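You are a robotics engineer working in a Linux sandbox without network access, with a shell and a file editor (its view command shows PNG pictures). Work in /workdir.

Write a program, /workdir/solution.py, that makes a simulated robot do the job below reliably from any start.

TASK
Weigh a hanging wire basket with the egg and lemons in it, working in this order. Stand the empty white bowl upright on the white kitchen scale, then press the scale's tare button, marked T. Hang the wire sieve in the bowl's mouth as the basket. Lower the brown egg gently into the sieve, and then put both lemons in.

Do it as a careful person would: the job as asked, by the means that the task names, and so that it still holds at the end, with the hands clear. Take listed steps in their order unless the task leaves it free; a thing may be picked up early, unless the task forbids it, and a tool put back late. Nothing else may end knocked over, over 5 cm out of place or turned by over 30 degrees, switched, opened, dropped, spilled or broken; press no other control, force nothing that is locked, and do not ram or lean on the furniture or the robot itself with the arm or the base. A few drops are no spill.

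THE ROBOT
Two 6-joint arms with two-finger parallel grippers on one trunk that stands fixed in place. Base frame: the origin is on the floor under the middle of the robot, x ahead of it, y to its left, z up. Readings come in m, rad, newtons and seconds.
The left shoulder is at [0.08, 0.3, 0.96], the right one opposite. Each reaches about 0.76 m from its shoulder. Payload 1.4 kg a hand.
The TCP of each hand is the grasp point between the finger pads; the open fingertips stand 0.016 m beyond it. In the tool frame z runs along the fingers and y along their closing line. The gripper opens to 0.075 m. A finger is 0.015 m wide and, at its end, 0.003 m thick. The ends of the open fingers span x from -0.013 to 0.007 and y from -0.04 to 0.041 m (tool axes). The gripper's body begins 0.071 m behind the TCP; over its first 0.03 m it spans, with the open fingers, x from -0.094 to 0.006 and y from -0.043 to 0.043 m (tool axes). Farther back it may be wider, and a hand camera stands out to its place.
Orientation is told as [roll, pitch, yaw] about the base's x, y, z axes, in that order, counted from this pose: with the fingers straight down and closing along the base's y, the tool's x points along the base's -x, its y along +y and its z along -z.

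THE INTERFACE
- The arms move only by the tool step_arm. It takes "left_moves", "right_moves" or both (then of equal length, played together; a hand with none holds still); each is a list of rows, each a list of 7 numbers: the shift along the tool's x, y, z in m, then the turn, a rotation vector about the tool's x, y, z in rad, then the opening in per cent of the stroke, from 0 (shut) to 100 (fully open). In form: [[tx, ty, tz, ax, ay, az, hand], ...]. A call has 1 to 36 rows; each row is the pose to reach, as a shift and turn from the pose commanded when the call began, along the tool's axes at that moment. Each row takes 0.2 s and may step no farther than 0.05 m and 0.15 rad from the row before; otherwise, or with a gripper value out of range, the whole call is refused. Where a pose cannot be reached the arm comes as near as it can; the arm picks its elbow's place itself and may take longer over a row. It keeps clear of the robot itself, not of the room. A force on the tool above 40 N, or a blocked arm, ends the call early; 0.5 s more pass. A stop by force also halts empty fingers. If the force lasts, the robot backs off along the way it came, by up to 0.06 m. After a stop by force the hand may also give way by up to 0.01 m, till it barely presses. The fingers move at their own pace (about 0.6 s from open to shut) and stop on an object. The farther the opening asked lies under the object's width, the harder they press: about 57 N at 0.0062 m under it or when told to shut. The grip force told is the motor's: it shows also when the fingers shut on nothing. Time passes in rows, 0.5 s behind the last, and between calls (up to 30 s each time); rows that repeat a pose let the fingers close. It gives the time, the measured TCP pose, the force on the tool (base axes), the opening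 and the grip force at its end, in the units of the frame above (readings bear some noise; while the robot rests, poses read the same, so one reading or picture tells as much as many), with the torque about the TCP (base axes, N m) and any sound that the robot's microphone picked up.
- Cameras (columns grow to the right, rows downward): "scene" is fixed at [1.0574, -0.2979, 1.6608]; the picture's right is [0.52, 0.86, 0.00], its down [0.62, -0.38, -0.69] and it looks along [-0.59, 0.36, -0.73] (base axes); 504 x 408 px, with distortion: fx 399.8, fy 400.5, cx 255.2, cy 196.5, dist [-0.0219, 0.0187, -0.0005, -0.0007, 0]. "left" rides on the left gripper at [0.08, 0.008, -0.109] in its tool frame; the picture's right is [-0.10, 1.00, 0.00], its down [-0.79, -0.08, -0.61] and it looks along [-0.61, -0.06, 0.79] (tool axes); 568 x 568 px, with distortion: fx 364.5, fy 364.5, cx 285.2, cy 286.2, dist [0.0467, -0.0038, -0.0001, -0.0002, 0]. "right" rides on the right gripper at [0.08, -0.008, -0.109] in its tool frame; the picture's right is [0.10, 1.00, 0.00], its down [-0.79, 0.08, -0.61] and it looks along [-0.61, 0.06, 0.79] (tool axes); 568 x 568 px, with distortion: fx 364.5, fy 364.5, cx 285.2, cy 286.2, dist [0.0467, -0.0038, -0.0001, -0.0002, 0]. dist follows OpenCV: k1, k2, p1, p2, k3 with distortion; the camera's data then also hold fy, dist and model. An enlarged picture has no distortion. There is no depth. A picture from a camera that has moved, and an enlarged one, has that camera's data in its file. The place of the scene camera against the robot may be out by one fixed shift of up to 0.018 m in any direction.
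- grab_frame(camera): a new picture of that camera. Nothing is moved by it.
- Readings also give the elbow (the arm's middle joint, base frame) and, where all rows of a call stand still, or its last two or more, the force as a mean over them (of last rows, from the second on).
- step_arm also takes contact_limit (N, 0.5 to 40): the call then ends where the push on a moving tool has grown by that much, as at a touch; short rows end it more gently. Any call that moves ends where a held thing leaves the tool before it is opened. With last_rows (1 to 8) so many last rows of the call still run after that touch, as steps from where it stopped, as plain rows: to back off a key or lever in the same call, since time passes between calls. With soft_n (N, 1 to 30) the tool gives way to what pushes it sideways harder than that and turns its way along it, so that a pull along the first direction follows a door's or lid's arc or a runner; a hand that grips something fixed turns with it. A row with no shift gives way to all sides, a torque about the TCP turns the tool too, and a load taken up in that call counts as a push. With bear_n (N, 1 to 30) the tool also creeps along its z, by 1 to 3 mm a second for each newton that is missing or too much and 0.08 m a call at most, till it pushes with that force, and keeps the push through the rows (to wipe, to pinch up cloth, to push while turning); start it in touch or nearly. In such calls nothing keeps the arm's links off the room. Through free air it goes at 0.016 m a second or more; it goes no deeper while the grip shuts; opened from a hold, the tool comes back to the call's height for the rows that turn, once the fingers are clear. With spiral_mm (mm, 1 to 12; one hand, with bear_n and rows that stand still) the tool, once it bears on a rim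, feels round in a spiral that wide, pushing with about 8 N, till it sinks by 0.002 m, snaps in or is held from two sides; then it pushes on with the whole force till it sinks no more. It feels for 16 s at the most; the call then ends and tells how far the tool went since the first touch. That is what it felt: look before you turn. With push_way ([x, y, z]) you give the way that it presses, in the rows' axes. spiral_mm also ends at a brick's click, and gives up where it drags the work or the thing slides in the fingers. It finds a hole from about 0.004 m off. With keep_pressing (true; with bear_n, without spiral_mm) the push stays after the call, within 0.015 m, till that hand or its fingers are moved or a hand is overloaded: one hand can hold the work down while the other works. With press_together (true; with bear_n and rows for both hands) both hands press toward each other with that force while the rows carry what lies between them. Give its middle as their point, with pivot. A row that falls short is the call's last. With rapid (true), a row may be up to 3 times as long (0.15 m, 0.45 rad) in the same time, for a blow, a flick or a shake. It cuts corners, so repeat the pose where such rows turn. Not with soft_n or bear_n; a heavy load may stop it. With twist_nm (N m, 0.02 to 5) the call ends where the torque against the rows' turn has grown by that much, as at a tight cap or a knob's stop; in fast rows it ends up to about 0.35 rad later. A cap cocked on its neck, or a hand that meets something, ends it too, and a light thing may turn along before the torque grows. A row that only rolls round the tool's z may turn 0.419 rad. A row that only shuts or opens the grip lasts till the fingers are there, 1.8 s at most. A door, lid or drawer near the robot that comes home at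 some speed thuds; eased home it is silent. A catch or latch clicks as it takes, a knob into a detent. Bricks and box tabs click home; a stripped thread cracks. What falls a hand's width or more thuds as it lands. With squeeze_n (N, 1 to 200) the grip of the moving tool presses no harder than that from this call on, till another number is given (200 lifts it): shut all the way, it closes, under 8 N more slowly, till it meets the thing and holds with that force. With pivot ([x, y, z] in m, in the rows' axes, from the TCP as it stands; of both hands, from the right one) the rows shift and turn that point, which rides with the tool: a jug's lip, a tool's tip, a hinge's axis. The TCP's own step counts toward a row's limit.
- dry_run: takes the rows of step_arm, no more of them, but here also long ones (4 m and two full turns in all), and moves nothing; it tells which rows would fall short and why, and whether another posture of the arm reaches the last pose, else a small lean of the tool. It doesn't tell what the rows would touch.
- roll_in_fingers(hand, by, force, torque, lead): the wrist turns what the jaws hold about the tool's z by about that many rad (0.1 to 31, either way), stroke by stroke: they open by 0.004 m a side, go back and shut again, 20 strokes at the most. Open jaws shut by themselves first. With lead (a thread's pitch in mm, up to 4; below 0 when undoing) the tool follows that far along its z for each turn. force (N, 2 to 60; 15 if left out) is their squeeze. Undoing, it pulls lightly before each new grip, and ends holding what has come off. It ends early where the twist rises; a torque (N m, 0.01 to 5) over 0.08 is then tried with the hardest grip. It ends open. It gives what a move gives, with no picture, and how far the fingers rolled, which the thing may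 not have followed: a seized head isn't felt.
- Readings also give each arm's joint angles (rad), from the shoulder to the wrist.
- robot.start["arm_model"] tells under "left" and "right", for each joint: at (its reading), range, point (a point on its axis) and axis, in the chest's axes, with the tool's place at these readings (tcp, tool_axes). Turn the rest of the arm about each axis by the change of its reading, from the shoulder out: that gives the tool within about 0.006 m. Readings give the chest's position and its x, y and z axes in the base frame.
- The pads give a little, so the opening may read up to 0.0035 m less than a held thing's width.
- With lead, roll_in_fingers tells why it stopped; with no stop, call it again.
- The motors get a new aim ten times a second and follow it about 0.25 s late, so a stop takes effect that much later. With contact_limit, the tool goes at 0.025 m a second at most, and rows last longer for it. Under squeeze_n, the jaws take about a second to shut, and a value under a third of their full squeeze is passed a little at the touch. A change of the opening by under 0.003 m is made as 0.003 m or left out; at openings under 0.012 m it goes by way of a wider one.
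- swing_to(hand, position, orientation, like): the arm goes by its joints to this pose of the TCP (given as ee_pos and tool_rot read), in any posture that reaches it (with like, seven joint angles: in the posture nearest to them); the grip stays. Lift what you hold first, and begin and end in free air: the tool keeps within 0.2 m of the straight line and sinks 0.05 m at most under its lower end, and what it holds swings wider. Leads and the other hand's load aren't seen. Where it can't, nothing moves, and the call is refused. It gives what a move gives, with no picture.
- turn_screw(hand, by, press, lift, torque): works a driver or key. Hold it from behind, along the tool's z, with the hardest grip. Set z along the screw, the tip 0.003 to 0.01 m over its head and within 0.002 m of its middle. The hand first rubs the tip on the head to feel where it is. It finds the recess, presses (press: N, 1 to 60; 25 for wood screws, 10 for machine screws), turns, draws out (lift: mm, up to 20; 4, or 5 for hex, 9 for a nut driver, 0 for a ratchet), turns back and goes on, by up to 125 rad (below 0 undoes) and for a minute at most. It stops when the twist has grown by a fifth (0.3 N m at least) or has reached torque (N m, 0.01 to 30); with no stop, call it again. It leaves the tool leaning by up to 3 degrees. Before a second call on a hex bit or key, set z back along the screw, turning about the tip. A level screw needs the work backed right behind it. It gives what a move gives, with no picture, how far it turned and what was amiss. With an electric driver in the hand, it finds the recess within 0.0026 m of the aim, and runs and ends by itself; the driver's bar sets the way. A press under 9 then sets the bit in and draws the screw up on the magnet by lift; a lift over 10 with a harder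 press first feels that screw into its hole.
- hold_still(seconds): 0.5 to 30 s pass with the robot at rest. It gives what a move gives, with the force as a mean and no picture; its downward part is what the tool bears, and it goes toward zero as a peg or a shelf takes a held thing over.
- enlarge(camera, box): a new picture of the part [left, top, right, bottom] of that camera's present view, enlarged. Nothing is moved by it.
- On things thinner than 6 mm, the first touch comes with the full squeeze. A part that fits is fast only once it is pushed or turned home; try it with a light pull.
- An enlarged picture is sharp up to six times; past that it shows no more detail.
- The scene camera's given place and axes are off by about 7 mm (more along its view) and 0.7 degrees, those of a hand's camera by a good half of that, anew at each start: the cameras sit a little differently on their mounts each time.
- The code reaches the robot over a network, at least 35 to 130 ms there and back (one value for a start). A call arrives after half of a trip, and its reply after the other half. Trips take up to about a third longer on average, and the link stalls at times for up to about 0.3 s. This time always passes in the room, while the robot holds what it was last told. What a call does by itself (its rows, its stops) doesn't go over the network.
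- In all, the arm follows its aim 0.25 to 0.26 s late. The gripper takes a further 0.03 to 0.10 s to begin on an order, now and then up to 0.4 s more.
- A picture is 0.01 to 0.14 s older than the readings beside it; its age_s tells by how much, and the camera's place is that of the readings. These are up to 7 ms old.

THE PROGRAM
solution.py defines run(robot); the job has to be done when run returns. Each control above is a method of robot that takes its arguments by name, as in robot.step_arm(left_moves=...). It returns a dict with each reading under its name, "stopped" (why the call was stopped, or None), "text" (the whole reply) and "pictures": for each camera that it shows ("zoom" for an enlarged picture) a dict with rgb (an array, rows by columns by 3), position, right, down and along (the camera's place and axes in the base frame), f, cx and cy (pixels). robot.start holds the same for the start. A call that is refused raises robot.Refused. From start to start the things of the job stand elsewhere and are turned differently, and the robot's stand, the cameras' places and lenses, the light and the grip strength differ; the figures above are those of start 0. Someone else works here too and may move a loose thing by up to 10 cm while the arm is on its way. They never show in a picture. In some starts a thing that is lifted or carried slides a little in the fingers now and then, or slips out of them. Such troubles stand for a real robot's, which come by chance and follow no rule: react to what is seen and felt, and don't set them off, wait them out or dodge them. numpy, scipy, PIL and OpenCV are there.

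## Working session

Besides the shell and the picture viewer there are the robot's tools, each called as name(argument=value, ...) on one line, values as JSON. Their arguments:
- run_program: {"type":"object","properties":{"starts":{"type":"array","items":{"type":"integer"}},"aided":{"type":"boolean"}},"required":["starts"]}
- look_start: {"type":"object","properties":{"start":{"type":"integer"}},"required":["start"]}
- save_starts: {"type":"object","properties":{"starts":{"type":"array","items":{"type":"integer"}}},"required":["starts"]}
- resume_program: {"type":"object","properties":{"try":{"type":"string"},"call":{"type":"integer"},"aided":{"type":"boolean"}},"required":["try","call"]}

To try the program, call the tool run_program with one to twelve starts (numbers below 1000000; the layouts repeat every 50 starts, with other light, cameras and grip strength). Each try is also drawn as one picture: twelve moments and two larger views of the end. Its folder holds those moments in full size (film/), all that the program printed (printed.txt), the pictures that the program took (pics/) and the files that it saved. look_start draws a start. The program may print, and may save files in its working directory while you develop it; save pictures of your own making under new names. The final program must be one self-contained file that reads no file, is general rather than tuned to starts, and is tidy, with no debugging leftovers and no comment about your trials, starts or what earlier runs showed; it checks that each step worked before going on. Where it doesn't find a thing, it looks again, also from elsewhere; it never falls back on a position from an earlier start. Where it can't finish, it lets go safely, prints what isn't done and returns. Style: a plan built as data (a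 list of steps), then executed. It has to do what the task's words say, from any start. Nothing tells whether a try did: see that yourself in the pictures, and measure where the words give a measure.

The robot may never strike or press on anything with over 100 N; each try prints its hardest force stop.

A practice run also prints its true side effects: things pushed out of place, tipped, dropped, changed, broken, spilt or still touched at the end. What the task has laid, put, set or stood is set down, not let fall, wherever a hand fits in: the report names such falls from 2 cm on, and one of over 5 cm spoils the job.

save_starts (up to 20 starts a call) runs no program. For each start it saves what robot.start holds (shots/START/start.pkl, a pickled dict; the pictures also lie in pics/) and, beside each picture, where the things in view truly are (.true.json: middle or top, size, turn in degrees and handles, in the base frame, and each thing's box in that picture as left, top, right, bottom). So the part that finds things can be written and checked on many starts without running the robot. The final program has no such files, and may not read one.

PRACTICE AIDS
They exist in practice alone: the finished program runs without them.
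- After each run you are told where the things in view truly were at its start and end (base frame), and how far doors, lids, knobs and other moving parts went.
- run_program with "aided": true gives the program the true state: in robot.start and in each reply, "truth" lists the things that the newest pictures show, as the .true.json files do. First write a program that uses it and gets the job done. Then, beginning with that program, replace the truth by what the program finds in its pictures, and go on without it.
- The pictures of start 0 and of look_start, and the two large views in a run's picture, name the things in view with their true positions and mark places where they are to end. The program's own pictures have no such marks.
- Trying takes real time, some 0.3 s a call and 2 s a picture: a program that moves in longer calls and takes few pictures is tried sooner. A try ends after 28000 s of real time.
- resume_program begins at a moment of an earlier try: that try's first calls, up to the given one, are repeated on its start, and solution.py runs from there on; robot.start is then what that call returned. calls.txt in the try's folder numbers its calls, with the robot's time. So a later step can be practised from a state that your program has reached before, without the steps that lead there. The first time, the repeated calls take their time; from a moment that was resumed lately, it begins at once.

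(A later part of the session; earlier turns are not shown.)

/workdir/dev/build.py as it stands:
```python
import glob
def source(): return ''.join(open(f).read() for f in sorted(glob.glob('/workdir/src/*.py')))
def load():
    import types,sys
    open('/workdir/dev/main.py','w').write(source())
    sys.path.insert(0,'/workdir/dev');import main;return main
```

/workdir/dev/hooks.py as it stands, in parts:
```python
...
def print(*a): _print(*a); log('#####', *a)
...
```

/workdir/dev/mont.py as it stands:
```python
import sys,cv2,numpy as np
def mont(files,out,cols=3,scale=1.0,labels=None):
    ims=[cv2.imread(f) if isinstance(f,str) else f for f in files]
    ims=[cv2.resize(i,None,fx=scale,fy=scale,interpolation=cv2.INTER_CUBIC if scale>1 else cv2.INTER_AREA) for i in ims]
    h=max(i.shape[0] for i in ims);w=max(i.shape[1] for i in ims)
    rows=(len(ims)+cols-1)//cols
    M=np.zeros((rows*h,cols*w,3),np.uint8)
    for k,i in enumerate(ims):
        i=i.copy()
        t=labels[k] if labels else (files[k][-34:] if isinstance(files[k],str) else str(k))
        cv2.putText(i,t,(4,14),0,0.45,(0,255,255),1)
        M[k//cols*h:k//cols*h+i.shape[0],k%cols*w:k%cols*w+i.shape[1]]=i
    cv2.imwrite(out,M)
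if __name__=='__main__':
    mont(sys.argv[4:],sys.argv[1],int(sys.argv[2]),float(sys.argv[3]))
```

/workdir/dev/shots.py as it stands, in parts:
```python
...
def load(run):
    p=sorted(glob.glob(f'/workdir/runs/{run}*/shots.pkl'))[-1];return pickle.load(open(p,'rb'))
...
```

run_program(starts=[50,51,53,17,18,19,52,54], aided=true)

```text
start 50: the program ran to its end; ended at 562 s after 301 calls; force stops 0; side effects: none; picture: runs/014_start50/film.png
truly, at the start (base frame, m): cereal bowl middle [0.58, 0.21, 0.934], turned -180.0 degrees; kitchen scale pan top [0.578, 0.01, 0.918], turned -90.0 degrees; kitchen scale tare button middle [0.474, -0.045, 0.919], slid to -0.0 (shut 0.0, open 0.002); sieve middle [0.6, -0.19, 0.946], turned -180.0 degrees; egg middle [0.42, -0.14, 0.92], turned -22.0 degrees; lemon middle [0.449, 0.17, 0.928]; lemon middle [0.506, 0.342, 0.929]; glass mixing bowl middle [0.5, -0.51, 0.959], turned -90.0 degrees; top baking unit drawer middle [0.584, -0.338, 0.771], slid to 0.0 (shut 0.0, open 0.475); second baking unit drawer middle [0.584, -0.338, 0.629], slid to 0.0 (shut 0.0, open 0.475); kitchen scale middle [0.56, 0.01, 0.909], turned -90.0 degrees; biscuit dough middle [0.7, 0.35, 0.912]; right baking cupboard door middle [0.386, 0.184, 0.506], turned to 0.0 degrees (shut 0.0, open 108.0); whisk middle [0.689, -0.502, 0.922], turned 62.0 degrees
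truly, at the end (base frame, m): cereal bowl middle [0.578, 0.004, 0.952], turned 159.0 degrees; kitchen scale tare button middle [0.474, -0.045, 0.919], slid to -0.0 (shut 0.0, open 0.002); sieve middle [0.513, -0.006, 1.01], turned -172.0 degrees; egg middle [0.61, 0.01, 0.982], turned -64.0 degrees; lemon middle [0.576, -0.027, 0.989]; lemon middle [0.566, 0.033, 1.0]; glass mixing bowl middle [0.5, -0.51, 0.959], turned -90.0 degrees; top baking unit drawer middle [0.584, -0.338, 0.771], slid to 0.0 (shut 0.0, open 0.475)
truly, parts that move: kitchen scale tare button slides from 0 (shut) to 2 (open) mm: -0 at the start, -0 to 1.9 on the way, -0 at the end; top baking unit drawer slides from 0 (shut) to 475 (open) mm: 0 at the start, 0 to 0 on the way, 0 at the end; second baking unit drawer slides from 0 (shut) to 475 (open) mm: 0 at the start, 0 to 0 on the way, 0 at the end; right baking cupboard door turns from 0 (shut) to 108 (open) degrees: 0 at the start, 0 to 0 on the way, 0 at the end
bring the empty hands above the things
find the things
stand the bowl on the scale
FORCED DROP ('bowl', 'lift', 1.0) [569.  209.3 920.5]
setback: left the tool (forced)
bring the empty hands above the things
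find the things
stand the bowl on the scale
setback: there is no free way to the scale
bring the empty hands above the things
find the things
stand the bowl on the scale
press the tare button
hang the sieve in the bowl
lower the egg into the sieve
put the first lemon in
put the second lemon in
draw back and look the result over
all done

start 51: the program ran to its end; ended at 460 s after 264 calls; force stops 0; side effects: none; picture: runs/014_start51/film.png
truly, at the start (base frame, m): cereal bowl middle [0.53, 0.21, 0.934], turned -180.0 degrees; kitchen scale pan top [0.528, 0.01, 0.918], turned -90.0 degrees; kitchen scale tare button middle [0.424, -0.045, 0.919], slid to -0.0 (shut 0.0, open 0.002); sieve middle [0.55, -0.19, 0.946], turned -180.0 degrees; egg middle [0.37, -0.14, 0.92], turned -22.0 degrees; lemon middle [0.35, 0.176, 0.928]; lemon middle [0.39, 0.258, 0.929]; glass mixing bowl middle [0.45, -0.51, 0.959], turned -90.0 degrees; biscuit dough middle [0.65, 0.35, 0.912]; kitchen scale middle [0.51, 0.01, 0.909], turned -90.0 degrees; top baking unit drawer middle [0.534, -0.338, 0.771], slid to 0.0 (shut 0.0, open 0.475); pastry brush middle [0.7, 0.21, 0.906], turned -2.0 degrees
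truly, at the end (base frame, m): cereal bowl middle [0.531, 0.005, 0.952], turned 125.0 degrees; kitchen scale tare button middle [0.424, -0.045, 0.919], slid to -0.0 (shut 0.0, open 0.002); sieve middle [0.467, -0.004, 1.005], turned -173.0 degrees; egg middle [0.522, 0.044, 0.985], turned -114.0 degrees; lemon middle [0.557, 0.011, 1.008]; lemon middle [0.506, -0.011, 0.989]; glass mixing bowl middle [0.45, -0.51, 0.959], turned -90.0 degrees; biscuit dough middle [0.65, 0.35, 0.912]; whisk middle [0.639, -0.502, 0.922], turned 62.0 degrees
truly, parts that move: kitchen scale tare button slides from 0 (shut) to 2 (open) mm: -0 at the start, -0 to 1.2 on the way, -0 at the end; top baking unit drawer slides from 0 (shut) to 475 (open) mm: 0 at the start, 0 to 0 on the way, 0 at the end; right baking cupboard door turns from 0 (shut) to 108 (open) degrees: 0 at the start, 0 to 0 on the way, 0 at the end
find the things
stand the bowl on the scale
FORCED DROP ('bowl', 'carry', 0.5) [ 533.8  106.2 1006.1]
setback: left the tool (forced)
bring the empty hands above the things
find the things
stand the bowl on the scale
press the tare button
hang the sieve in the bowl
lower the egg into the sieve
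put the first lemon in
put the second lemon in
draw back and look the result over
all done

start 53: the program ran to its end; ended at 250 s after 145 calls; force stops 0; side effects: none; picture: runs/014_start53/film.png
truly, at the start (base frame, m): cereal bowl middle [0.63, 0.21, 0.934], turned -180.0 degrees; kitchen scale pan top [0.628, 0.01, 0.918], turned -90.0 degrees; kitchen scale tare button middle [0.524, -0.045, 0.919], slid to -0.0 (shut 0.0, open 0.002); sieve middle [0.65, -0.19, 0.946], turned -180.0 degrees; egg middle [0.47, -0.14, 0.92], turned -22.0 degrees; lemon middle [0.437, 0.035, 0.928]; lemon middle [0.505, 0.245, 0.929]; glass mixing bowl middle [0.55, -0.51, 0.959], turned -90.0 degrees; top baking unit drawer middle [0.634, -0.338, 0.771], slid to 0.0 (shut 0.0, open 0.475); right baking cupboard door middle [0.436, 0.184, 0.506], turned to 0.0 degrees (shut 0.0, open 108.0); second baking unit drawer middle [0.634, -0.338, 0.629], slid to 0.0 (shut 0.0, open 0.475); kitchen scale middle [0.61, 0.01, 0.909], turned -90.0 degrees; biscuit dough middle [0.75, 0.35, 0.912]
truly, at the end (base frame, m): cereal bowl middle [0.606, 0.012, 0.952], turned 149.0 degrees; kitchen scale pan top [0.628, 0.01, 0.918], turned -90.0 degrees; kitchen scale tare button middle [0.524, -0.045, 0.919], slid to -0.0 (shut 0.0, open 0.002); sieve middle [0.63, -0.186, 0.939], turned -180.0 degrees; egg middle [0.47, -0.14, 0.92], turned -22.0 degrees; lemon middle [0.437, 0.035, 0.928]; lemon middle [0.505, 0.245, 0.929]; glass mixing bowl middle [0.55, -0.51, 0.959], turned -90.0 degrees
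truly, parts that move: kitchen scale tare button slides from 0 (shut) to 2 (open) mm: -0 at the start, -0 to 1.6 on the way, -0 at the end; top baking unit drawer slides from 0 (shut) to 475 (open) mm: 0 at the start, 0 to 0 on the way, 0 at the end; right baking cupboard door turns from 0 (shut) to 108 (open) degrees: 0 at the start, 0 to 0 on the way, 0 at the end; second baking unit drawer slides from 0 (shut) to 475 (open) mm: 0 at the start, 0 to 0 on the way, 0 at the end
bring the empty hands above the things
find the things
stand the bowl on the scale
press the tare button
hang the sieve in the bowl
FORCED DROP ('sieve', 'lift', 1.0) [ 716.7 -181.3  919. ]
setback: left the tool (forced)
bring the empty hands above the things
find the things
hang the sieve in the bowl
setback: there is no free grip on the sieve
bring the empty hands above the things
hang the sieve in the bowl
setback: neither arm can get there
hang the sieve in the bowl
setback: neither arm can get there
hang the sieve in the bowl
setback: neither arm can get there
not done: hang the sieve in the bowl; lower the egg into the sieve; put the first lemon in; put the second lemon in; draw back and look the result over

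start 17: the program ran to its end; ended at 331 s after 178 calls; force stops 0; side effects: none; picture: runs/014_start17/film.png
truly, at the start (base frame, m): cereal bowl middle [0.596, 0.184, 0.934], turned -91.0 degrees; kitchen scale pan top [0.628, 0.01, 0.918], turned -90.0 degrees; kitchen scale tare button middle [0.524, -0.045, 0.919], slid to -0.0 (shut 0.0, open 0.002); sieve middle [0.65, -0.19, 0.946], turned -180.0 degrees; egg middle [0.47, -0.14, 0.92], turned -22.0 degrees; lemon middle [0.436, 0.138, 0.928]; lemon middle [0.485, 0.391, 0.929]; glass mixing bowl middle [0.55, -0.51, 0.959], turned -90.0 degrees; top baking unit drawer middle [0.634, -0.338, 0.771], slid to 0.0 (shut 0.0, open 0.475); second baking unit drawer middle [0.634, -0.338, 0.629], slid to 0.0 (shut 0.0, open 0.475); right baking cupboard door middle [0.436, 0.184, 0.506], turned to 0.0 degrees (shut 0.0, open 108.0); kitchen scale middle [0.61, 0.01, 0.909], turned -90.0 degrees; biscuit dough middle [0.75, 0.35, 0.912]
truly, at the end (base frame, m): cereal bowl middle [0.614, 0.008, 0.952], turned -113.0 degrees; kitchen scale pan top [0.628, 0.01, 0.918], turned -90.0 degrees; kitchen scale tare button middle [0.524, -0.045, 0.919], slid to -0.0 (shut 0.0, open 0.002); sieve middle [0.604, -0.275, 0.939], turned 172.0 degrees; egg middle [0.47, -0.14, 0.92], turned -22.0 degrees; lemon middle [0.436, 0.138, 0.928]; lemon middle [0.485, 0.391, 0.929]; glass mixing bowl middle [0.55, -0.51, 0.959], turned -90.0 degrees
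truly, parts that move: kitchen scale tare button slides from 0 (shut) to 2 (open) mm: -0 at the start, -0 to 0.8 on the way, -0 at the end; top baking unit drawer slides from 0 (shut) to 475 (open) mm: 0 at the start, 0 to 0 on the way, 0 at the end; second baking unit drawer slides from 0 (shut) to 475 (open) mm: 0 at the start, 0 to 0 on the way, 0 at the end; right baking cupboard door turns from 0 (shut) to 108 (open) degrees: 0 at the start, 0 to 0 on the way, 0 at the end
bring the empty hands above the things
find the things
stand the bowl on the scale
setback: the bowl has moved
bring the empty hands above the things
stand the bowl on the scale
press the tare button
hang the sieve in the bowl
FORCED DROP ('sieve', 'carry', 0.3) [ 699.3 -285.7 1003.2]
setback: left the tool (forced)
bring the empty hands above the things
find the things
hang the sieve in the bowl
setback: neither arm can get there
hang the sieve in the bowl
setback: neither arm can get there
hang the sieve in the bowl
setback: neither arm can get there
hang the sieve in the bowl
setback: neither arm can get there
not done: hang the sieve in the bowl; lower the egg into the sieve; put the first lemon in; put the second lemon in; draw back and look the result over

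start 18: the program ran to its end; ended at 477 s after 273 calls; force stops 0; side effects: none; picture: runs/014_start18/film.png
truly, at the start (base frame, m): cereal bowl middle [0.63, 0.21, 0.934], turned -180.0 degrees; kitchen scale pan top [0.628, 0.01, 0.918], turned -90.0 degrees; kitchen scale tare button middle [0.524, -0.045, 0.919], slid to -0.0 (shut 0.0, open 0.002); sieve middle [0.65, -0.19, 0.946], turned -180.0 degrees; egg middle [0.47, -0.14, 0.92], turned -22.0 degrees; lemon middle [0.443, 0.056, 0.928]; lemon middle [0.491, 0.223, 0.929]; glass mixing bowl middle [0.55, -0.51, 0.959], turned -90.0 degrees; top baking unit drawer middle [0.634, -0.338, 0.771], slid to 0.0 (shut 0.0, open 0.475); right baking cupboard door middle [0.436, 0.184, 0.506], turned to 0.0 degrees (shut 0.0, open 108.0); second baking unit drawer middle [0.634, -0.338, 0.629], slid to 0.0 (shut 0.0, open 0.475); kitchen scale middle [0.61, 0.01, 0.909], turned -90.0 degrees; biscuit dough middle [0.75, 0.35, 0.912]
truly, at the end (base frame, m): cereal bowl middle [0.615, 0.005, 0.952], turned 147.0 degrees; kitchen scale tare button middle [0.524, -0.045, 0.919], slid to -0.0 (shut 0.0, open 0.002); sieve middle [0.552, -0.011, 1.009], turned -166.0 degrees; egg middle [0.646, -0.003, 0.982], turned 24.0 degrees; lemon middle [0.616, 0.034, 1.009]; lemon middle [0.593, -0.017, 0.99]; glass mixing bowl middle [0.55, -0.51, 0.959], turned -90.0 degrees
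truly, parts that move: kitchen scale tare button slides from 0 (shut) to 2 (open) mm: -0 at the start, -0 to 1.1 on the way, -0 at the end; top baking unit drawer slides from 0 (shut) to 475 (open) mm: 0 at the start, 0 to 0 on the way, 0 at the end; right baking cupboard door turns from 0 (shut) to 108 (open) degrees: 0 at the start, 0 to 0 on the way, 0 at the end; second baking unit drawer slides from 0 (shut) to 475 (open) mm: 0 at the start, 0 to 0 on the way, 0 at the end
bring the empty hands above the things
find the things
stand the bowl on the scale
press the tare button
hang the sieve in the bowl
lower the egg into the sieve
FORCED DROP ('egg', 'lift', 1.0) [ 468.9 -133.1  952.1]
setback: left the tool (forced)
bring the empty hands above the things
bring the empty hands above the things
find the things
lower the egg into the sieve
put the first lemon in
put the second lemon in
draw back and look the result over
all done

start 19: the program ran to its end; ended at 698 s after 245 calls; force stops 0; side effects: none; picture: runs/014_start19/film.png
truly, at the start (base frame, m): cereal bowl middle [0.551, 0.147, 0.934], turned 87.0 degrees; kitchen scale pan top [0.578, -0.04, 0.918], turned -90.0 degrees; kitchen scale tare button middle [0.474, -0.095, 0.919], slid to -0.0 (shut 0.0, open 0.002); sieve middle [0.6, -0.24, 0.946], turned -180.0 degrees; egg middle [0.42, -0.19, 0.92], turned -22.0 degrees; lemon middle [0.396, 0.106, 0.928]; lemon middle [0.415, 0.287, 0.929]; top baking unit drawer middle [0.584, -0.388, 0.771], slid to 0.0 (shut 0.0, open 0.475); glass mixing bowl middle [0.5, -0.56, 0.959], turned -90.0 degrees; kitchen scale middle [0.56, -0.04, 0.909], turned -90.0 degrees; second baking unit drawer middle [0.584, -0.388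, 0.629], slid to 0.0 (shut 0.0, open 0.475); biscuit dough middle [0.7, 0.3, 0.912]; left baking cupboard door middle [0.386, 0.572, 0.506], turned to 0.0 degrees (shut 0.0, open 108.0)
truly, at the end (base frame, m): cereal bowl middle [0.576, -0.04, 0.952], turned 72.0 degrees; kitchen scale pan top [0.578, -0.04, 0.918], turned -90.0 degrees; kitchen scale tare button middle [0.474, -0.095, 0.919], slid to -0.0 (shut 0.0, open 0.002); sieve middle [0.525, -0.218, 0.939], turned -177.0 degrees; egg middle [0.412, -0.187, 0.919], turned -15.0 degrees; lemon middle [0.396, 0.106, 0.928]; lemon middle [0.415, 0.287, 0.929]; glass mixing bowl middle [0.5, -0.56, 0.959], turned -90.0 degrees; top baking unit drawer middle [0.584, -0.388, 0.771], slid to 0.0 (shut 0.0, open 0.475)
truly, parts that move: kitchen scale tare button slides from 0 (shut) to 2 (open) mm: -0 at the start, -0 to 1.8 on the way, -0 at the end; top baking unit drawer slides from 0 (shut) to 475 (open) mm: 0 at the start, 0 to 0 on the way, 0 at the end; second baking unit drawer slides from 0 (shut) to 475 (open) mm: 0 at the start, 0 to 0 on the way, 0 at the end; left baking cupboard door turns from 0 (shut) to 108 (open) degrees: 0 at the start, 0 to 0 on the way, 0 at the end
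bring the empty hands above the things
find the things
stand the bowl on the scale
press the tare button
hang the sieve in the bowl
setback: the sieve is not where it was
find the things
setback: the sieve is nowhere to be seen
find the things
hang the sieve in the bowl
setback: the sieve is not where it was
find the things
setback: the sieve is nowhere to be seen
find the things
setback: the sieve is nowhere to be seen
find the things
setback: the sieve is nowhere to be seen
find the things
setback: the sieve is nowhere to be seen
find the things
setback: the sieve is nowhere to be seen
not done: find the things; hang the sieve in the bowl; lower the egg into the sieve; put the first lemon in; put the second lemon in; draw back and look the result over

start 52: the program ran to its end; ended at 756 s after 248 calls; force stops 0; side effects: none; picture: runs/014_start52/film.png
truly, at the start (base frame, m): cereal bowl middle [0.58, 0.16, 0.934], turned -180.0 degrees; kitchen scale pan top [0.578, -0.04, 0.918], turned -90.0 degrees; kitchen scale tare button middle [0.474, -0.095, 0.919], slid to -0.0 (shut 0.0, open 0.002); sieve middle [0.6, -0.24, 0.946], turned -180.0 degrees; egg middle [0.42, -0.19, 0.92], turned -22.0 degrees; lemon middle [0.446, 0.118, 0.928]; lemon middle [0.405, 0.223, 0.929]; top baking unit drawer middle [0.584, -0.388, 0.771], slid to 0.0 (shut 0.0, open 0.475); glass mixing bowl middle [0.5, -0.56, 0.959], turned -90.0 degrees; kitchen scale middle [0.56, -0.04, 0.909], turned -90.0 degrees; second baking unit drawer middle [0.584, -0.388, 0.629], slid to 0.0 (shut 0.0, open 0.475); biscuit dough middle [0.7, 0.3, 0.912]; left baking cupboard door middle [0.386, 0.572, 0.506], turned to 0.0 degrees (shut 0.0, open 108.0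)
truly, at the end (base frame, m): cereal bowl middle [0.575, -0.044, 0.952], turned 179.0 degrees; kitchen scale pan top [0.578, -0.04, 0.918], turned -90.0 degrees; kitchen scale tare button middle [0.474, -0.095, 0.919], slid to -0.0 (shut 0.0, open 0.002); sieve middle [0.694, -0.24, 0.939], turned -179.0 degrees; egg middle [0.42, -0.19, 0.92], turned -22.0 degrees; lemon middle [0.446, 0.118, 0.928]; lemon middle [0.405, 0.223, 0.929]; glass mixing bowl middle [0.5, -0.56, 0.959], turned -90.0 degrees; top baking unit drawer middle [0.584, -0.388, 0.771], slid to 0.0 (shut 0.0, open 0.475)
truly, parts that move: kitchen scale tare button slides from 0 (shut) to 2 (open) mm: -0 at the start, -0 to 1.9 on the way, -0 at the end; top baking unit drawer slides from 0 (shut) to 475 (open) mm: 0 at the start, 0 to 0 on the way, 0 at the end; second baking unit drawer slides from 0 (shut) to 475 (open) mm: 0 at the start, 0 to 0 on the way, 0 at the end; left baking cupboard door turns from 0 (shut) to 108 (open) degrees: 0 at the start, 0 to 0 on the way, 0 at the end
bring the empty hands above the things
find the things
stand the bowl on the scale
press the tare button
hang the sieve in the bowl
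setback: the sieve is not where it was
find the things
setback: the sieve is nowhere to be seen
find the things
setback: the sieve is nowhere to be seen
find the things
setback: the sieve is nowhere to be seen
find the things
setback: the sieve is nowhere to be seen
find the things
setback: the sieve is nowhere to be seen
find the things
setback: the sieve is nowhere to be seen
find the things
setback: the sieve is nowhere to be seen
not done: find the things; hang the sieve in the bowl; lower the egg into the sieve; put the first lemon in; put the second lemon in; draw back and look the result over

start 54: the program ran to its end; ended at 793 s after 394 calls; force stops 0; side effects: lemon on the floor; picture: runs/014_start54/film.png
truly, at the start (base frame, m): cereal bowl middle [0.63, 0.11, 0.934], turned -180.0 degrees; kitchen scale pan top [0.628, -0.09, 0.918], turned -90.0 degrees; kitchen scale tare button middle [0.524, -0.145, 0.919], slid to -0.0 (shut 0.0, open 0.002); sieve middle [0.65, -0.29, 0.946], turned -180.0 degrees; egg middle [0.47, -0.24, 0.92], turned -22.0 degrees; lemon middle [0.438, 0.083, 0.928]; lemon middle [0.446, 0.259, 0.929]; kitchen scale middle [0.61, -0.09, 0.909], turned -90.0 degrees; top baking unit drawer middle [0.634, -0.438, 0.771], slid to 0.0 (shut 0.0, open 0.475); second baking unit drawer middle [0.634, -0.438, 0.629], slid to 0.0 (shut 0.0, open 0.475); biscuit dough middle [0.75, 0.25, 0.912]
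truly, at the end (base frame, m): cereal bowl middle [0.617, -0.088, 0.952], turned -164.0 degrees; kitchen scale tare button middle [0.524, -0.145, 0.919], slid to -0.0 (shut 0.0, open 0.002); sieve middle [0.554, -0.093, 0.999], turned -177.0 degrees; egg middle [0.609, -0.06, 0.978], turned -99.0 degrees; lemon middle [0.371, 0.522, 0.028]; lemon middle [0.616, -0.107, 0.994]; glass mixing bowl middle [0.55, -0.61, 0.959], turned -90.0 degrees
truly, parts that move: kitchen scale tare button slides from 0 (shut) to 2 (open) mm: -0 at the start, -0 to 1 on the way, -0 at the end; top baking unit drawer slides from 0 (shut) to 475 (open) mm: 0 at the start, 0 to 0 on the way, 0 at the end; second baking unit drawer slides from 0 (shut) to 475 (open) mm: 0 at the start, 0 to 0 on the way, 0 at the end; right baking cupboard door turns from 0 (shut) to 108 (open) degrees: 0 at the start, 0 to 0 on the way, 0 at the end
bring the empty hands above the things
bring the empty hands above the things
bring the empty hands above the things
find the things
stand the bowl on the scale
press the tare button
hang the sieve in the bowl
lower the egg into the sieve
put the first lemon in
put the second lemon in
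FORCED DROP ('second lemon', 'carry', 0.8) [ 557.1  -37.4 1130.7]
setback: left the tool (forced)
bring the empty hands above the things
find the things
setback: the second lemon is nowhere to be seen
find the things
setback: the second lemon is nowhere to be seen
find the things
setback: the second lemon is nowhere to be seen
find the things
setback: the second lemon is nowhere to be seen
find the things
setback: the second lemon is nowhere to be seen
find the things
setback: the second lemon is nowhere to be seen
find the things
setback: the second lemon is nowhere to be seen
not done: find the things; put the second lemon in; draw back and look the result over
```

```bash
cd /workdir; python3 dev/events.py 014; for s in 19 52; do awk '/hang the sieve/{f=1} f' runs/014_start$s/log.txt | grep -v -E "  (slide|travel|fingers) " | head -12 | cut -c1-420; echo; done; for s in 53 17; do awk '/FORCED/{f=1} f' runs/014_start$s/log.txt | grep -v -E "  (slide|travel|fingers) " | head -16 | cut -c1-300; echo; done
```

```text
014_start17 ['59:cereal bowl [ 59. -20.   0.]'] {'bow': 1.7, 'sie': 0.0}
014_start18 [] {'bow': 2.9, 'sie': 2.4, 'egg': 1.7, 'fir': 5.5, 'sec': 4.8}
014_start19 [] {'bow': 26.0}
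014_start50 [] {'bow': 10.2, 'sie': 2.4, 'egg': 0.9, 'fir': 3.7, 'sec': 3.2}
014_start51 [] {'bow': 6.1, 'sie': 50.7, 'egg': 1.0, 'fir': 0.8, 'sec': 2.6}
014_start52 [] {'bow': 1.7}
014_start53 [] {'bow': 4.3}
014_start54 [] {'bow': 5.1, 'sie': 2.3, 'egg': 1.1, 'fir': 2.4, 'sec': 0.0}
[ 98 146.2] ##### hang the sieve in the bowl
[102 149.2] look sieve 0.1 [s101:1.00/0.10/1.3 s101:1.00/0.10/2.0 s102:1.00/0.47/34.5 s102:1.00/0.34/125.6 s102:0.88/0.34/145.3 s102:1.00/0.39/76.0 s102:1.00/0.31/85.2 s102:1.00/0.39/63.7] at [ 667.3 -236.6  900.5] yaw -0 tilt 5.9 err [ 74.5 -19.1   9.3]
[102 149.2] ##### setback: the sieve is not where it was
[102 149.2] ##### find the things
[121 224.5] find sieve [s103:1.00/0.50 s103:1.00/0.41 s103:1.00/0.32 s103:1.00/0.29 s103:1.00/0.48 s103:1.00/0.47 l105:0.53/0.43 l105:0.66/0.33 l105:0.54/0.41 l105:0.63/0.29 l105:0.66/0.41 l105:0.69/0.22 r108:0.85/0.34 r108:0.72/0.08 r108:0.74/0.18 r108:0.57/0.28 r108:0.81/0.17 r108:0.54/0.24 l111:0.58/0.26 l111:0.56/0.43 l111:0.63/0.16 l111:0.67/0.19 l111:0.88/0.11 l111:0.67/0.24 r114:0.87/0.11 r114:0.95/0.13 r114:0
[121 224.5] ##### setback: the sieve is nowhere to be seen
[121 224.5] ##### find the things
[140 299.2] look sieve 0.72 [s140:0.83/0.29/0.8 s140:0.80/0.29/2.7 l139:0.26/0.46/0.4 l139:0.40/0.72/0.4] at [590.7 -45.  900. ] yaw 52 tilt 6.1 err [ 23.5 119.6   8.5]
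[140 299.2] find sieve [] at [590.7 -45.  900. ] yaw 52 tilt 6.1 err [ 23.5 119.6   8.5]
[140 299.2] ##### hang the sieve in the bowl
[144 309.6] look sieve 0.34 [s143:0.82/0.34/0.8 s143:0.77/0.32/0.9 s144:0.81/0.38/41.5 s144:0.90/0.32/49.7 s144:0.89/0.42/42.6 s144:0.80/0.41/1.9 s144:0.90/0.34/128.9 s144:0.97/0.26/112.6] at [590.7 -45.  900. ] yaw 52 tilt 6.1 err [ 23.5 119.6   8.5]
[144 309.6] ##### setback: the sieve is not where it was

[ 96 140.0] ##### hang the sieve in the bowl
[100 143.0] look sieve 0.08 [s99:1.00/0.06/0.5 s99:1.00/0.08/1.9 s100:1.00/0.50/50.3 s100:1.00/0.31/53.2 s100:1.00/0.36/52.2 s100:1.00/0.33/160.5 s100:1.00/0.33/62.0 s100:1.00/0.35/48.2] at [ 665.9 -246.3  900.4] yaw -1 tilt 6.2 err [-96.1  -6.3   8.9]
[100 143.0] ##### setback: the sieve is not where it was
[100 143.0] ##### find the things
[120 227.9] find sieve [s101:0.81/0.44 s101:1.00/0.52 s101:1.00/0.44 s101:1.00/0.32 s101:0.82/0.55 s101:0.77/0.43 l103:0.71/0.24 l103:0.55/0.22 l103:0.62/0.23 l103:0.87/0.33 l103:0.66/0.27 l103:0.71/0.25 r106:0.62/0.21 r106:0.61/0.36 r106:0.54/0.13 r106:0.63/0.29 r106:0.91/0.24 r106:0.65/0.08 l109:0.75/0.33 l109:0.52/0.37 l109:0.66/0.23 l109:0.82/0.22 l109:0.83/0.22 l109:0.68/0.10 r112:0.76/0.18 r112:0.65/0.29 r112:0
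[120 227.9] ##### setback: the sieve is nowhere to be seen
[120 227.9] ##### find the things
[141 318.2] find sieve [s122:0.79/0.51 s122:1.00/0.46 s122:1.00/0.34 s122:1.00/0.37 s122:0.77/0.45 l124:0.68/0.26 l124:0.65/0.20 l124:0.89/0.34 l124:0.62/0.24 l124:0.72/0.24 l124:0.68/0.29 r127:0.62/0.23 r127:0.62/0.29 r127:0.58/0.29 r127:0.65/0.12 r127:0.91/0.22 r127:0.61/0.33 l130:0.74/0.30 l130:0.52/0.29 l130:0.82/0.27 l130:0.76/0.21 l130:0.72/0.19 l130:0.86/0.15 r133:0.76/0.25 r133:0.68/0.35 r133:0.69/0.17 r133:0
[141 318.2] ##### setback: the sieve is nowhere to be seen
[141 318.2] ##### find the things
[162 402.9] find sieve [s143:1.00/0.30 s143:0.77/0.44 s143:1.00/0.42 s143:1.00/0.36 s143:0.82/0.51 s143:0.79/0.48 l145:0.69/0.14 l145:0.67/0.28 l145:0.87/0.33 l145:0.64/0.25 l145:0.80/0.26 l145:0.80/0.23 r148:0.64/0.25 r148:0.64/0.30 r148:0.54/0.17 r148:0.91/0.24 r148:0.64/0.09 r148:0.62/0.31 l151:0.54/0.30 l151:0.76/0.26 l151:0.70/0.26 l151:0.86/0.24 l151:0.45/0.31 l151:0.83/0.18 r154:0.76/0.14 r154:0.72/0.31 r154:0
[162 402.9] ##### setback: the sieve is nowhere to be seen

[116 171.7] ##### FORCED DROP ('sieve', 'lift', 1.0) [ 716.7 -181.3  919. ]
[118 174.6] ##### setback: left the tool (forced)
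[118 174.6] ##### bring the empty hands above the things
[122 181.2] ##### find the things
[125 184.2] look sieve 0.95 [s125:0.94/0.95/0.7] at [ 709.3 -174.9  917.9] yaw 1 tilt 20.9 err [ 1.6 13.4  7.9]
[125 184.2] find sieve [] at [ 709.3 -174.9  917.9] yaw 1 tilt 20.9 err [ 1.6 13.4  7.9]
[128 204.7] look sieve 0.95 [r127:0.83/0.63/2.9 r127:0.77/0.74/4.9 s128:0.94/0.95/0.2] at [ 705.9 -178.5  915.4] yaw -1 tilt 19.5 err [-0.9 12.1  7.2]
[130 212.7] look sieve 1.0 [r130:0.77/0.87/2.3 r130:0.79/0.91/2.5] at [ 705.8 -178.7  915.4] yaw -1 tilt 19.4 err [-1.  11.5  7.4]
[130 212.7] ##### hang the sieve in the bowl
[132 216.2] plan grasp sieve left 3648.5 tilt 58
[132 216.2] plan grasp sieve right 22.6 tilt 58
[136 226.4] look sieve 0.95 [s136:0.88/0.95/2.0 r135:0.75/0.49/2.4 r135:0.77/0.84/5.0] at [ 704.6 -183.7  910.6] yaw 1 tilt 21.4 err [-3.2  5.8  0. ]
[136 226.4] plan grasp sieve right 2459.0 tilt 59
[136 226.4] ##### setback: there is no free grip on the sieve
[136 226.4] ##### bring the empty hands above the things
[140 234.5] ##### hang the sieve in the bowl

[160 275.8] ##### FORCED DROP ('sieve', 'carry', 0.3) [ 699.3 -285.7 1003.2]
[161 277.4]    !! None [('heard', 'thud')]
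[162 279.1] ##### setback: left the tool (forced)
[162 279.1] ##### bring the empty hands above the things
[165 284.1] ##### find the things
[168 286.7] look sieve 0.95 [s168:1.00/0.52/1.5 s168:1.00/0.95/1.6] at [ 684.  -288.8  926.4] yaw -9 tilt 22.0 err [ 2.2 -6.2 15. ]
[168 286.7] find sieve [] at [ 684.  -288.8  926.4] yaw -9 tilt 22.0 err [ 2.2 -6.2 15. ]
[170 307.9] look sieve 1.0 [r170:0.79/0.96/2.0] at [ 683.4 -288.3  920.1] yaw -9 tilt 21.6 err [ 1.8 -5.4  9. ]
[172 315.1] look sieve 1.0 [r172:0.70/0.87/2.4] at [ 684.2 -287.1  916.9] yaw -9 tilt 21.4 err [ 2.6 -4.3  6.3]
[172 315.1] ##### hang the sieve in the bowl
[174 318.6] plan grasp sieve left 26320.1 tilt 62
[174 318.6] plan grasp sieve right 7231.4 tilt 48
[174 318.6] ##### setback: neither arm can get there
[174 318.6] ##### hang the sieve in the bowl
[175 318.6] plan grasp sieve left 26320.1 tilt 62
[175 318.6] plan grasp sieve right 7231.4 tilt 48
```

```bash
cd /workdir/dev; python3 - <<'E'
from shots import *
o=[]
for r,cs in (('014_start19',(102,108)),('014_start52',(100,106)),('014_start53',(136,135))):
    S={s['call']:s for s in load(r)}
    for c in cs:o.append((lib.bgr(S[c]['picture']['rgb']),f'{r} {c}'))
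    print([t for t in S[cs[0]]['truth'] if t['name']=='sieve'])
mont([a for a,b in o],'/workdir/view/a.png',3,.9,[b for a,b in o])
for r in ('014_start19','014_start52'):
    last=None
    for s in load(r):
        t=[t['centre'] for t in s['truth'] or [] if t['name']=='sieve']
        if t and t!=last: print(r,s['call'],t);last=t
E
cat ../runs/014_start19/calls.txt | sed -n '86,102p' | cut -c1-150
```

```text
[{'name': 'sieve', 'centre': [0.525, -0.218, 0.939], 'size': [0.347, 0.17, 0.093], 'yaw': -177.0, 'tilt': 15, 'foot_top_z': [0.846, 1.031], 'handles': [[0.417, -0.224, 0.926]]}]
[{'name': 'sieve', 'centre': [0.694, -0.24, 0.939], 'size': [0.347, 0.17, 0.093], 'yaw': -179.0, 'tilt': 15, 'foot_top_z': [0.843, 1.035], 'handles': [[0.586, -0.241, 0.926]]}]
[{'name': 'sieve', 'centre': [0.63, -0.186, 0.939], 'size': [0.347, 0.17, 0.093], 'yaw': -180.0, 'tilt': 15, 'foot_top_z': [0.843, 1.035], 'handles': [[0.522, -0.185, 0.926]]}]
014_start19 11 [[0.6, -0.24, 0.946]]
014_start19 83 [[0.525, -0.218, 0.939]]
014_start52 11 [[0.6, -0.24, 0.946]]
014_start52 80 [[0.694, -0.24, 0.939]]
86 134.4 s enlarge
87 135.7 s step_arm
88 136.5 s step_arm
89 136.5 s grab_frame
90 136.6 s enlarge
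91 137.8 s step_arm
92 138.7 s step_arm
93 140.1 s step_arm
94 141.0 s step_arm
95 142.8 s step_arm
96 144.7 s step_arm
97 144.8 s grab_frame
98 146.2 s step_arm
99 149.2 s step_arm
100 149.2 s grab_frame
101 149.3 s enlarge
102 149.5 s enlarge
```

View /workdir/view/a.png

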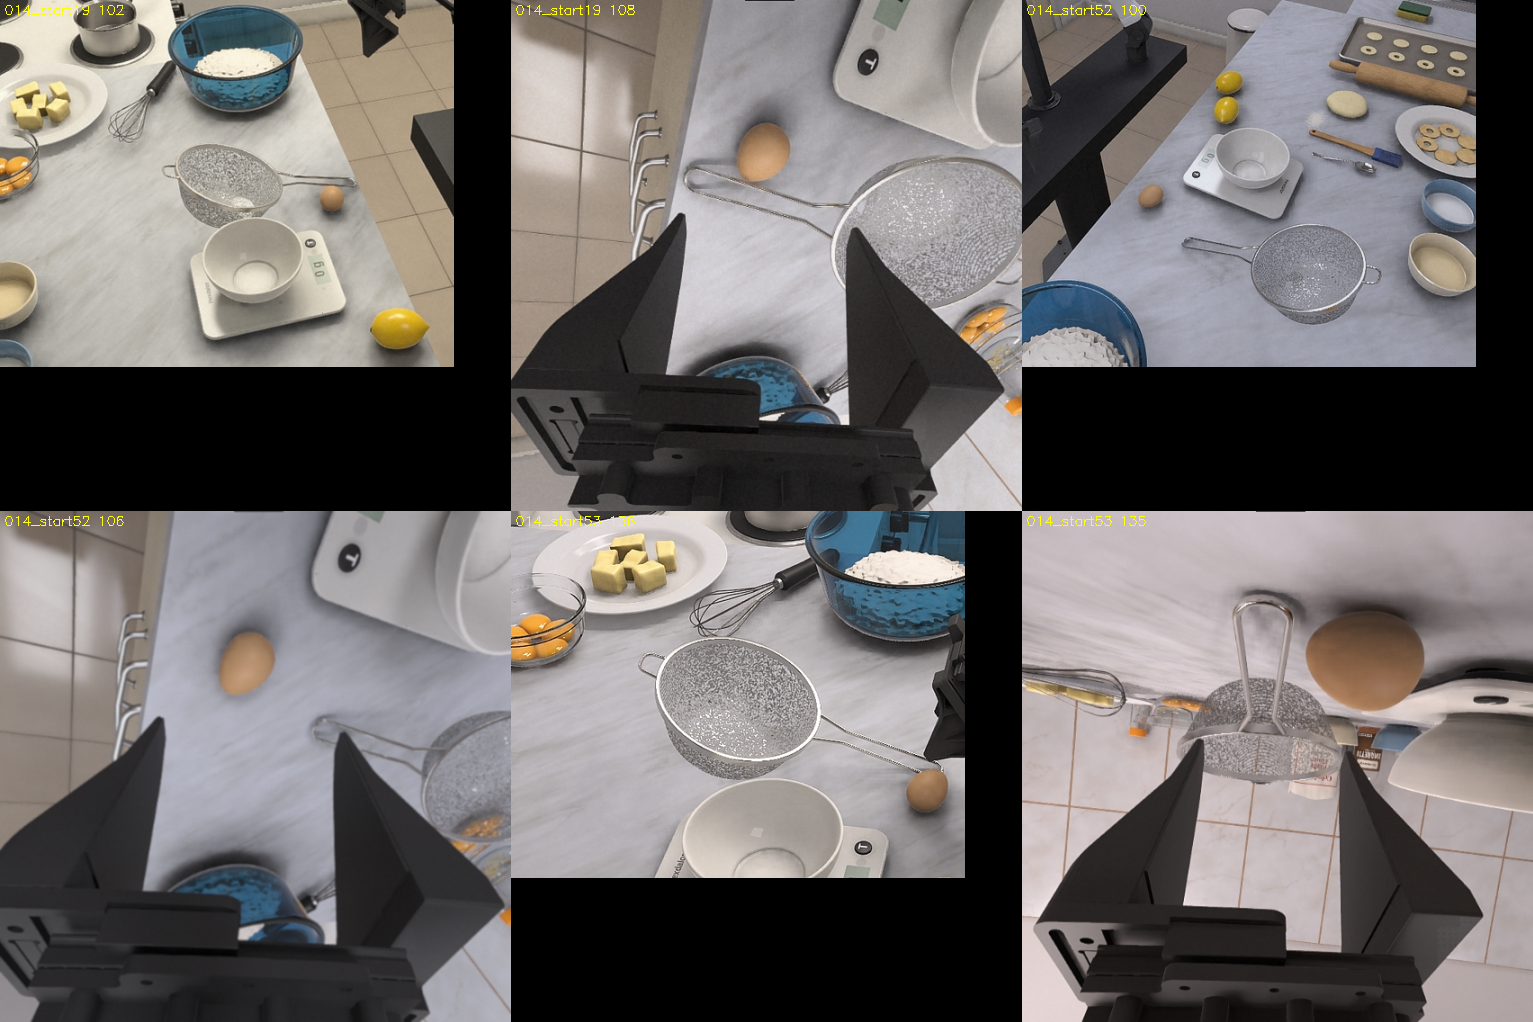

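```bash
cd /workdir; awk '/FORCED/{f=1} /press the tare/{f=0} f' runs/014_start50/log.txt | grep -v -E "  (slide|travel|fingers) " | head -22 | cut -c1-230; echo; grep -E "look bowl.*held|release bow" runs/014_start19/log.txt | cut -c1-330; echo; grep -E "look sieve.*held|release sie|delivery sieve" runs/014_start51/log.txt | sed 's/\[[sr][0-9]*:.*\] at/ at/' | cut -c1-250; echo; head -14 runs/014_start54/log.txt | cut -c1-150
```

```text
[ 52  93.5] ##### FORCED DROP ('bowl', 'lift', 1.0) [569.  209.3 920.5]
[ 54  96.6] ##### setback: left the tool (forced)
[ 54  96.6] ##### bring the empty hands above the things
[ 58 103.9] ##### find the things
[ 61 110.6] look bowl 0.98 [s61:1.00/0.98/0.1] at [580.  204.1 900.8] yaw -0 tilt 0.1 err [-5.  -1.9  0.8]
[ 61 110.6] find bowl [] at [580.  204.1 900.8] yaw -0 tilt 0.1 err [-5.  -1.9  0.8]
[ 63 118.0] look bowl 1.0 [l63:0.97/0.97/1.1] at [581.  203.4 899.5] yaw 0 tilt 0.3 err [-4.  -2.6 -0.5]
[ 65 125.5] look bowl 1.0 [l65:0.95/0.82/0.5 l65:0.95/0.68/0.5] at [581.  203.6 899.6] yaw -0 tilt 0.2 err [-4.  -2.4 -0.4]
[ 65 125.5] ##### stand the bowl on the scale
[ 67 134.2] plan grasp bowl left 7.5 tilt 32
[ 67 134.2] plan grasp bowl right 39.6 tilt 63
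[ 70 146.9] look bowl 1.0 [l70:0.70/0.83/0.6 l70:0.72/0.84/0.7] at [581.1 203.4 899.7] yaw -0 tilt 0.3 err [-3.9 -2.6 -0.3]
[ 70 146.9] plan grasp bowl left 7.5 tilt 31
[ 75 153.3] look bowl 0.96 [s75:0.43/0.96/0.2 l74:0.68/0.76/0.8] at [581.1 203.5 899.9] yaw 0 tilt 0.3 err [-3.9 -2.5 -0.1]
[ 82 158.3] look bowl 1.0 [s82:0.48/1.00/0.1 l81:0.62/0.89/0.7] at [581.1 203.5 899.9] yaw 0 tilt 0.3 err [-3.9 -2.5 -0.1]
[ 88 163.9] look bowl 0.8 [s87:0.47/0.64/1.0 s87:0.48/0.59/2.2 l86:0.60/0.78/0.6 l86:0.58/0.97/0.9 s88:0.48/0.14/4.8 s88:0.47/0.32/4.2 s88:0.47/0.39/3.4 s88:0.47/0.39/3.3 s88:0.48/0.52/3.3 s88:0.47/0.61/3.1 s88:0.47/0.68/3.0 s88:0
[ 88 163.9] plan delivery bowl 1023.3 tilt 25 rel [ 1.9 12.1 18. ]
[ 88 163.9] ##### setback: there is no free way to the scale
[ 88 163.9] ##### bring the empty hands above the things
[ 97 180.0] ##### find the things
[100 187.5] look bowl 1.0 [s100:1.00/1.00/0.0] at [586.1 204.7 900.8] yaw -0 tilt 0.1 err [-4.9 -1.3  0.8]
[100 187.5] find bowl [] at [586.1 204.7 900.8] yaw -0 tilt 0.1 err [-4.9 -1.3  0.8]

[ 58  83.4] look bowl 0.77 [s57:0.73/0.45/0.9 s57:0.73/0.45/1.4 l56:0.52/1.00/1.1 s58:0.72/0.51/4.0 s58:0.73/0.45/2.4 s58:0.73/0.45/2.1 s58:0.73/0.45/2.5 s58:0.73/0.48/1.6 s58:0.73/0.45/1.4 s58:0.73/0.36/0.7 s58:0.73/0.57/1.0 s58:0.73/0.41/1.1 s58:0.73/0.39/1.6 s58:0.70/0.14/2.6 s58:0.68/0.12/3.0 s58:0.73/0.77/4.2 s58:0.72/0.70/
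[ 61  93.4] look bowl 1.0 [s61:0.62/0.59/1.9 s61:0.65/1.00/3.1 l60:0.42/0.92/1.7 l60:0.53/0.69/1.4 l60:0.50/0.97/2.8] at [566.3 -49.5 954.2] yaw -17 tilt 17.7 err [-3.7 -6.5  6.2] held [36.3 53.3 51.6] [-104.6  -96.1   20.4]
[ 65 100.9] look bowl 0.97 [s65:0.67/0.93/0.5 l64:0.52/0.97/0.4 l64:0.53/0.97/1.1] at [562.  -50.4 946.9] yaw -10 tilt 1.9 err [-2.  -0.4  1.9] held [34.8 54.4 54.6] [-104.8  -97.5   20.1]
[ 69 104.4] look bowl 0.97 [s69:0.68/0.93/0.6 l68:0.53/0.97/0.7 l68:0.53/0.94/1.1] at [570.4 -40.  918.9] yaw -8 tilt 0.6 err [-4.6 -0.   0.9] held [34.8 54.6 55.2] [-105.1  -97.8   19.9]
[ 78 119.8] release bow d2,-0 c30

[138 216.2] look sieve 0.82  at [ 616.4 -181.7  928.6] yaw 1 tilt 5.7 err [1.1 4.5 1.9] held [-48.2   2.1 157. ] [   0.4 -135.     1. ]
[138 216.2] plan delivery sieve 0.1 tilt 45 rel [ 0.  0. 36.]
[142 224.3] look sieve 0.73  at [ 496.8    1.  1038.6] yaw 8 tilt 15.6 err [ 2.6 -0.7  2.9] held [  1.4   0.7 163.9] [   0.2 -117.4    0.4]
[142 224.3] plan delivery sieve 0.1 tilt 62 rel [ 0.  0. 36.]
[145 232.0] look sieve 0.78  at [ 533.9    4.8 1055.7] yaw 7 tilt 1.2 err [1.7 3.  1.3] held [  0.9   0.1 163.8] [   0.5 -117.3    0.4]
[146 232.0] plan delivery sieve 0.1 tilt 63 rel [ 0. -0. 36.]
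[150 236.1] look sieve 0.83  at [531.6   7.5 990.8] yaw 7 tilt 0.6 err [1.3 1.4 2.1] held [  1.9  -0.9 162.6] [   0.6 -117.3   -0.1]
[160 255.3] release sie d7,1 c20

[  0   0.0] ##### bring the empty hands above the things
[  1   1.5]   fingers left 75 F [-0.4  0.6  0.7] w 75.0 g 0.0 moved [ 0.  -0.1  0. ]
[  2   3.0]   slide left by [ 0.5 -0.3 40. ] 0deg -> off [-2.1 -0.  -3.7] 0.9 F [-1.   0.1 -2.6] w 75.0 g 0.0
[  3   4.6]    !! None [('left hand out of reach, approached as far as the arm can', 'row 5 (row 5: joint 4 at its end (1 is at the shoulder); short b
[  3   4.6]   slide left by [  0.    0.  137.8] 0deg -> off [ -0.3  -0.4 -37.6] 0.6 F [-2.6  0.3 -2.8] w 75.0 g 0.0
[  4   6.0]   fingers left 75 F [-1.5 -0.3 -2.1] w 75.0 g 0.0 moved [ 0.1 -0.2  0.1]
[  5   7.3]   fingers right 75 F [ 0.5 -0.5  0.2] w 75.0 g 0.0 moved [0. 0. 0.]
[  6   8.9]   slide right by [-0.6 -0.2 40. ] 0deg -> off [-1.5  0.2 -4.3] 0.8 F [ 1.7 -0.2 -1.7] w 75.0 g 0.1
[  7  10.7]    !! None [('right hand out of reach, approached as far as the arm can', 'row 6 (row 6: joint 4 at its end (1 is at the shoulder); short 
[  7  10.7]   slide right by [  0.    0.  145.8] 0deg -> off [  1.   -0.1 -30.3] 1.4 F [-3.1  1.2 -4.1] w 75.0 g 0.0
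[  8  12.0]   fingers right 75 F [-3.2  0.3 -2.7] w 75.0 g 0.0 moved [ 0.2  0.4 -0.1]
[  8  12.0] ##### bring the empty hands above the things
[  9  13.4]   fingers left 75 F [-1.  -0.1 -1.6] w 75.0 g 0.1 moved [0. 0. 0.]
[ 10  14.2]    !! None [('left hand out of reach, approached as far as the arm can', 'row 1 (row 1: joint 4 at its end (1 is at the shoulder); short b
```

```bash
cd /workdir; grep -E "look bowl.*held" runs/014_start50/log.txt | sed 's/\[[slr][0-9]*:.*\] at/ at/' | cut -c1-250; cd dev; python3 shots.py 014_start50 3 0.9 86 87 88
```

```text
[ 88 163.9] look bowl 0.8  at [583.2 195.8 921. ] yaw -2 tilt 5.5 err [-0.8 -4.2 -0. ] held [25.1 60.1 63.2] [ -94.5 -123.9   10.3]
[121 236.0] look bowl 1.0  at [584.3 202.6 922.3] yaw -0 tilt 2.1 err [-5.7 -1.4  2.3] held [31.1 53.7 60.9] [ -90.6 -117.1    7.7]
[124 243.4] look bowl 0.97  at [570.1  13.8 944.3] yaw -10 tilt 0.7 err [-3.9  0.8  4.3] held [31.9 54.4 59. ] [ -91.2 -116.3    7.8]
[128 246.6] look bowl 1.0  at [570.8   9.9 926.5] yaw -11 tilt 0.4 err [-4.2  0.9  3.5] held [31.5 54.1 59.6] [ -90.6 -116.9    7.2]
```

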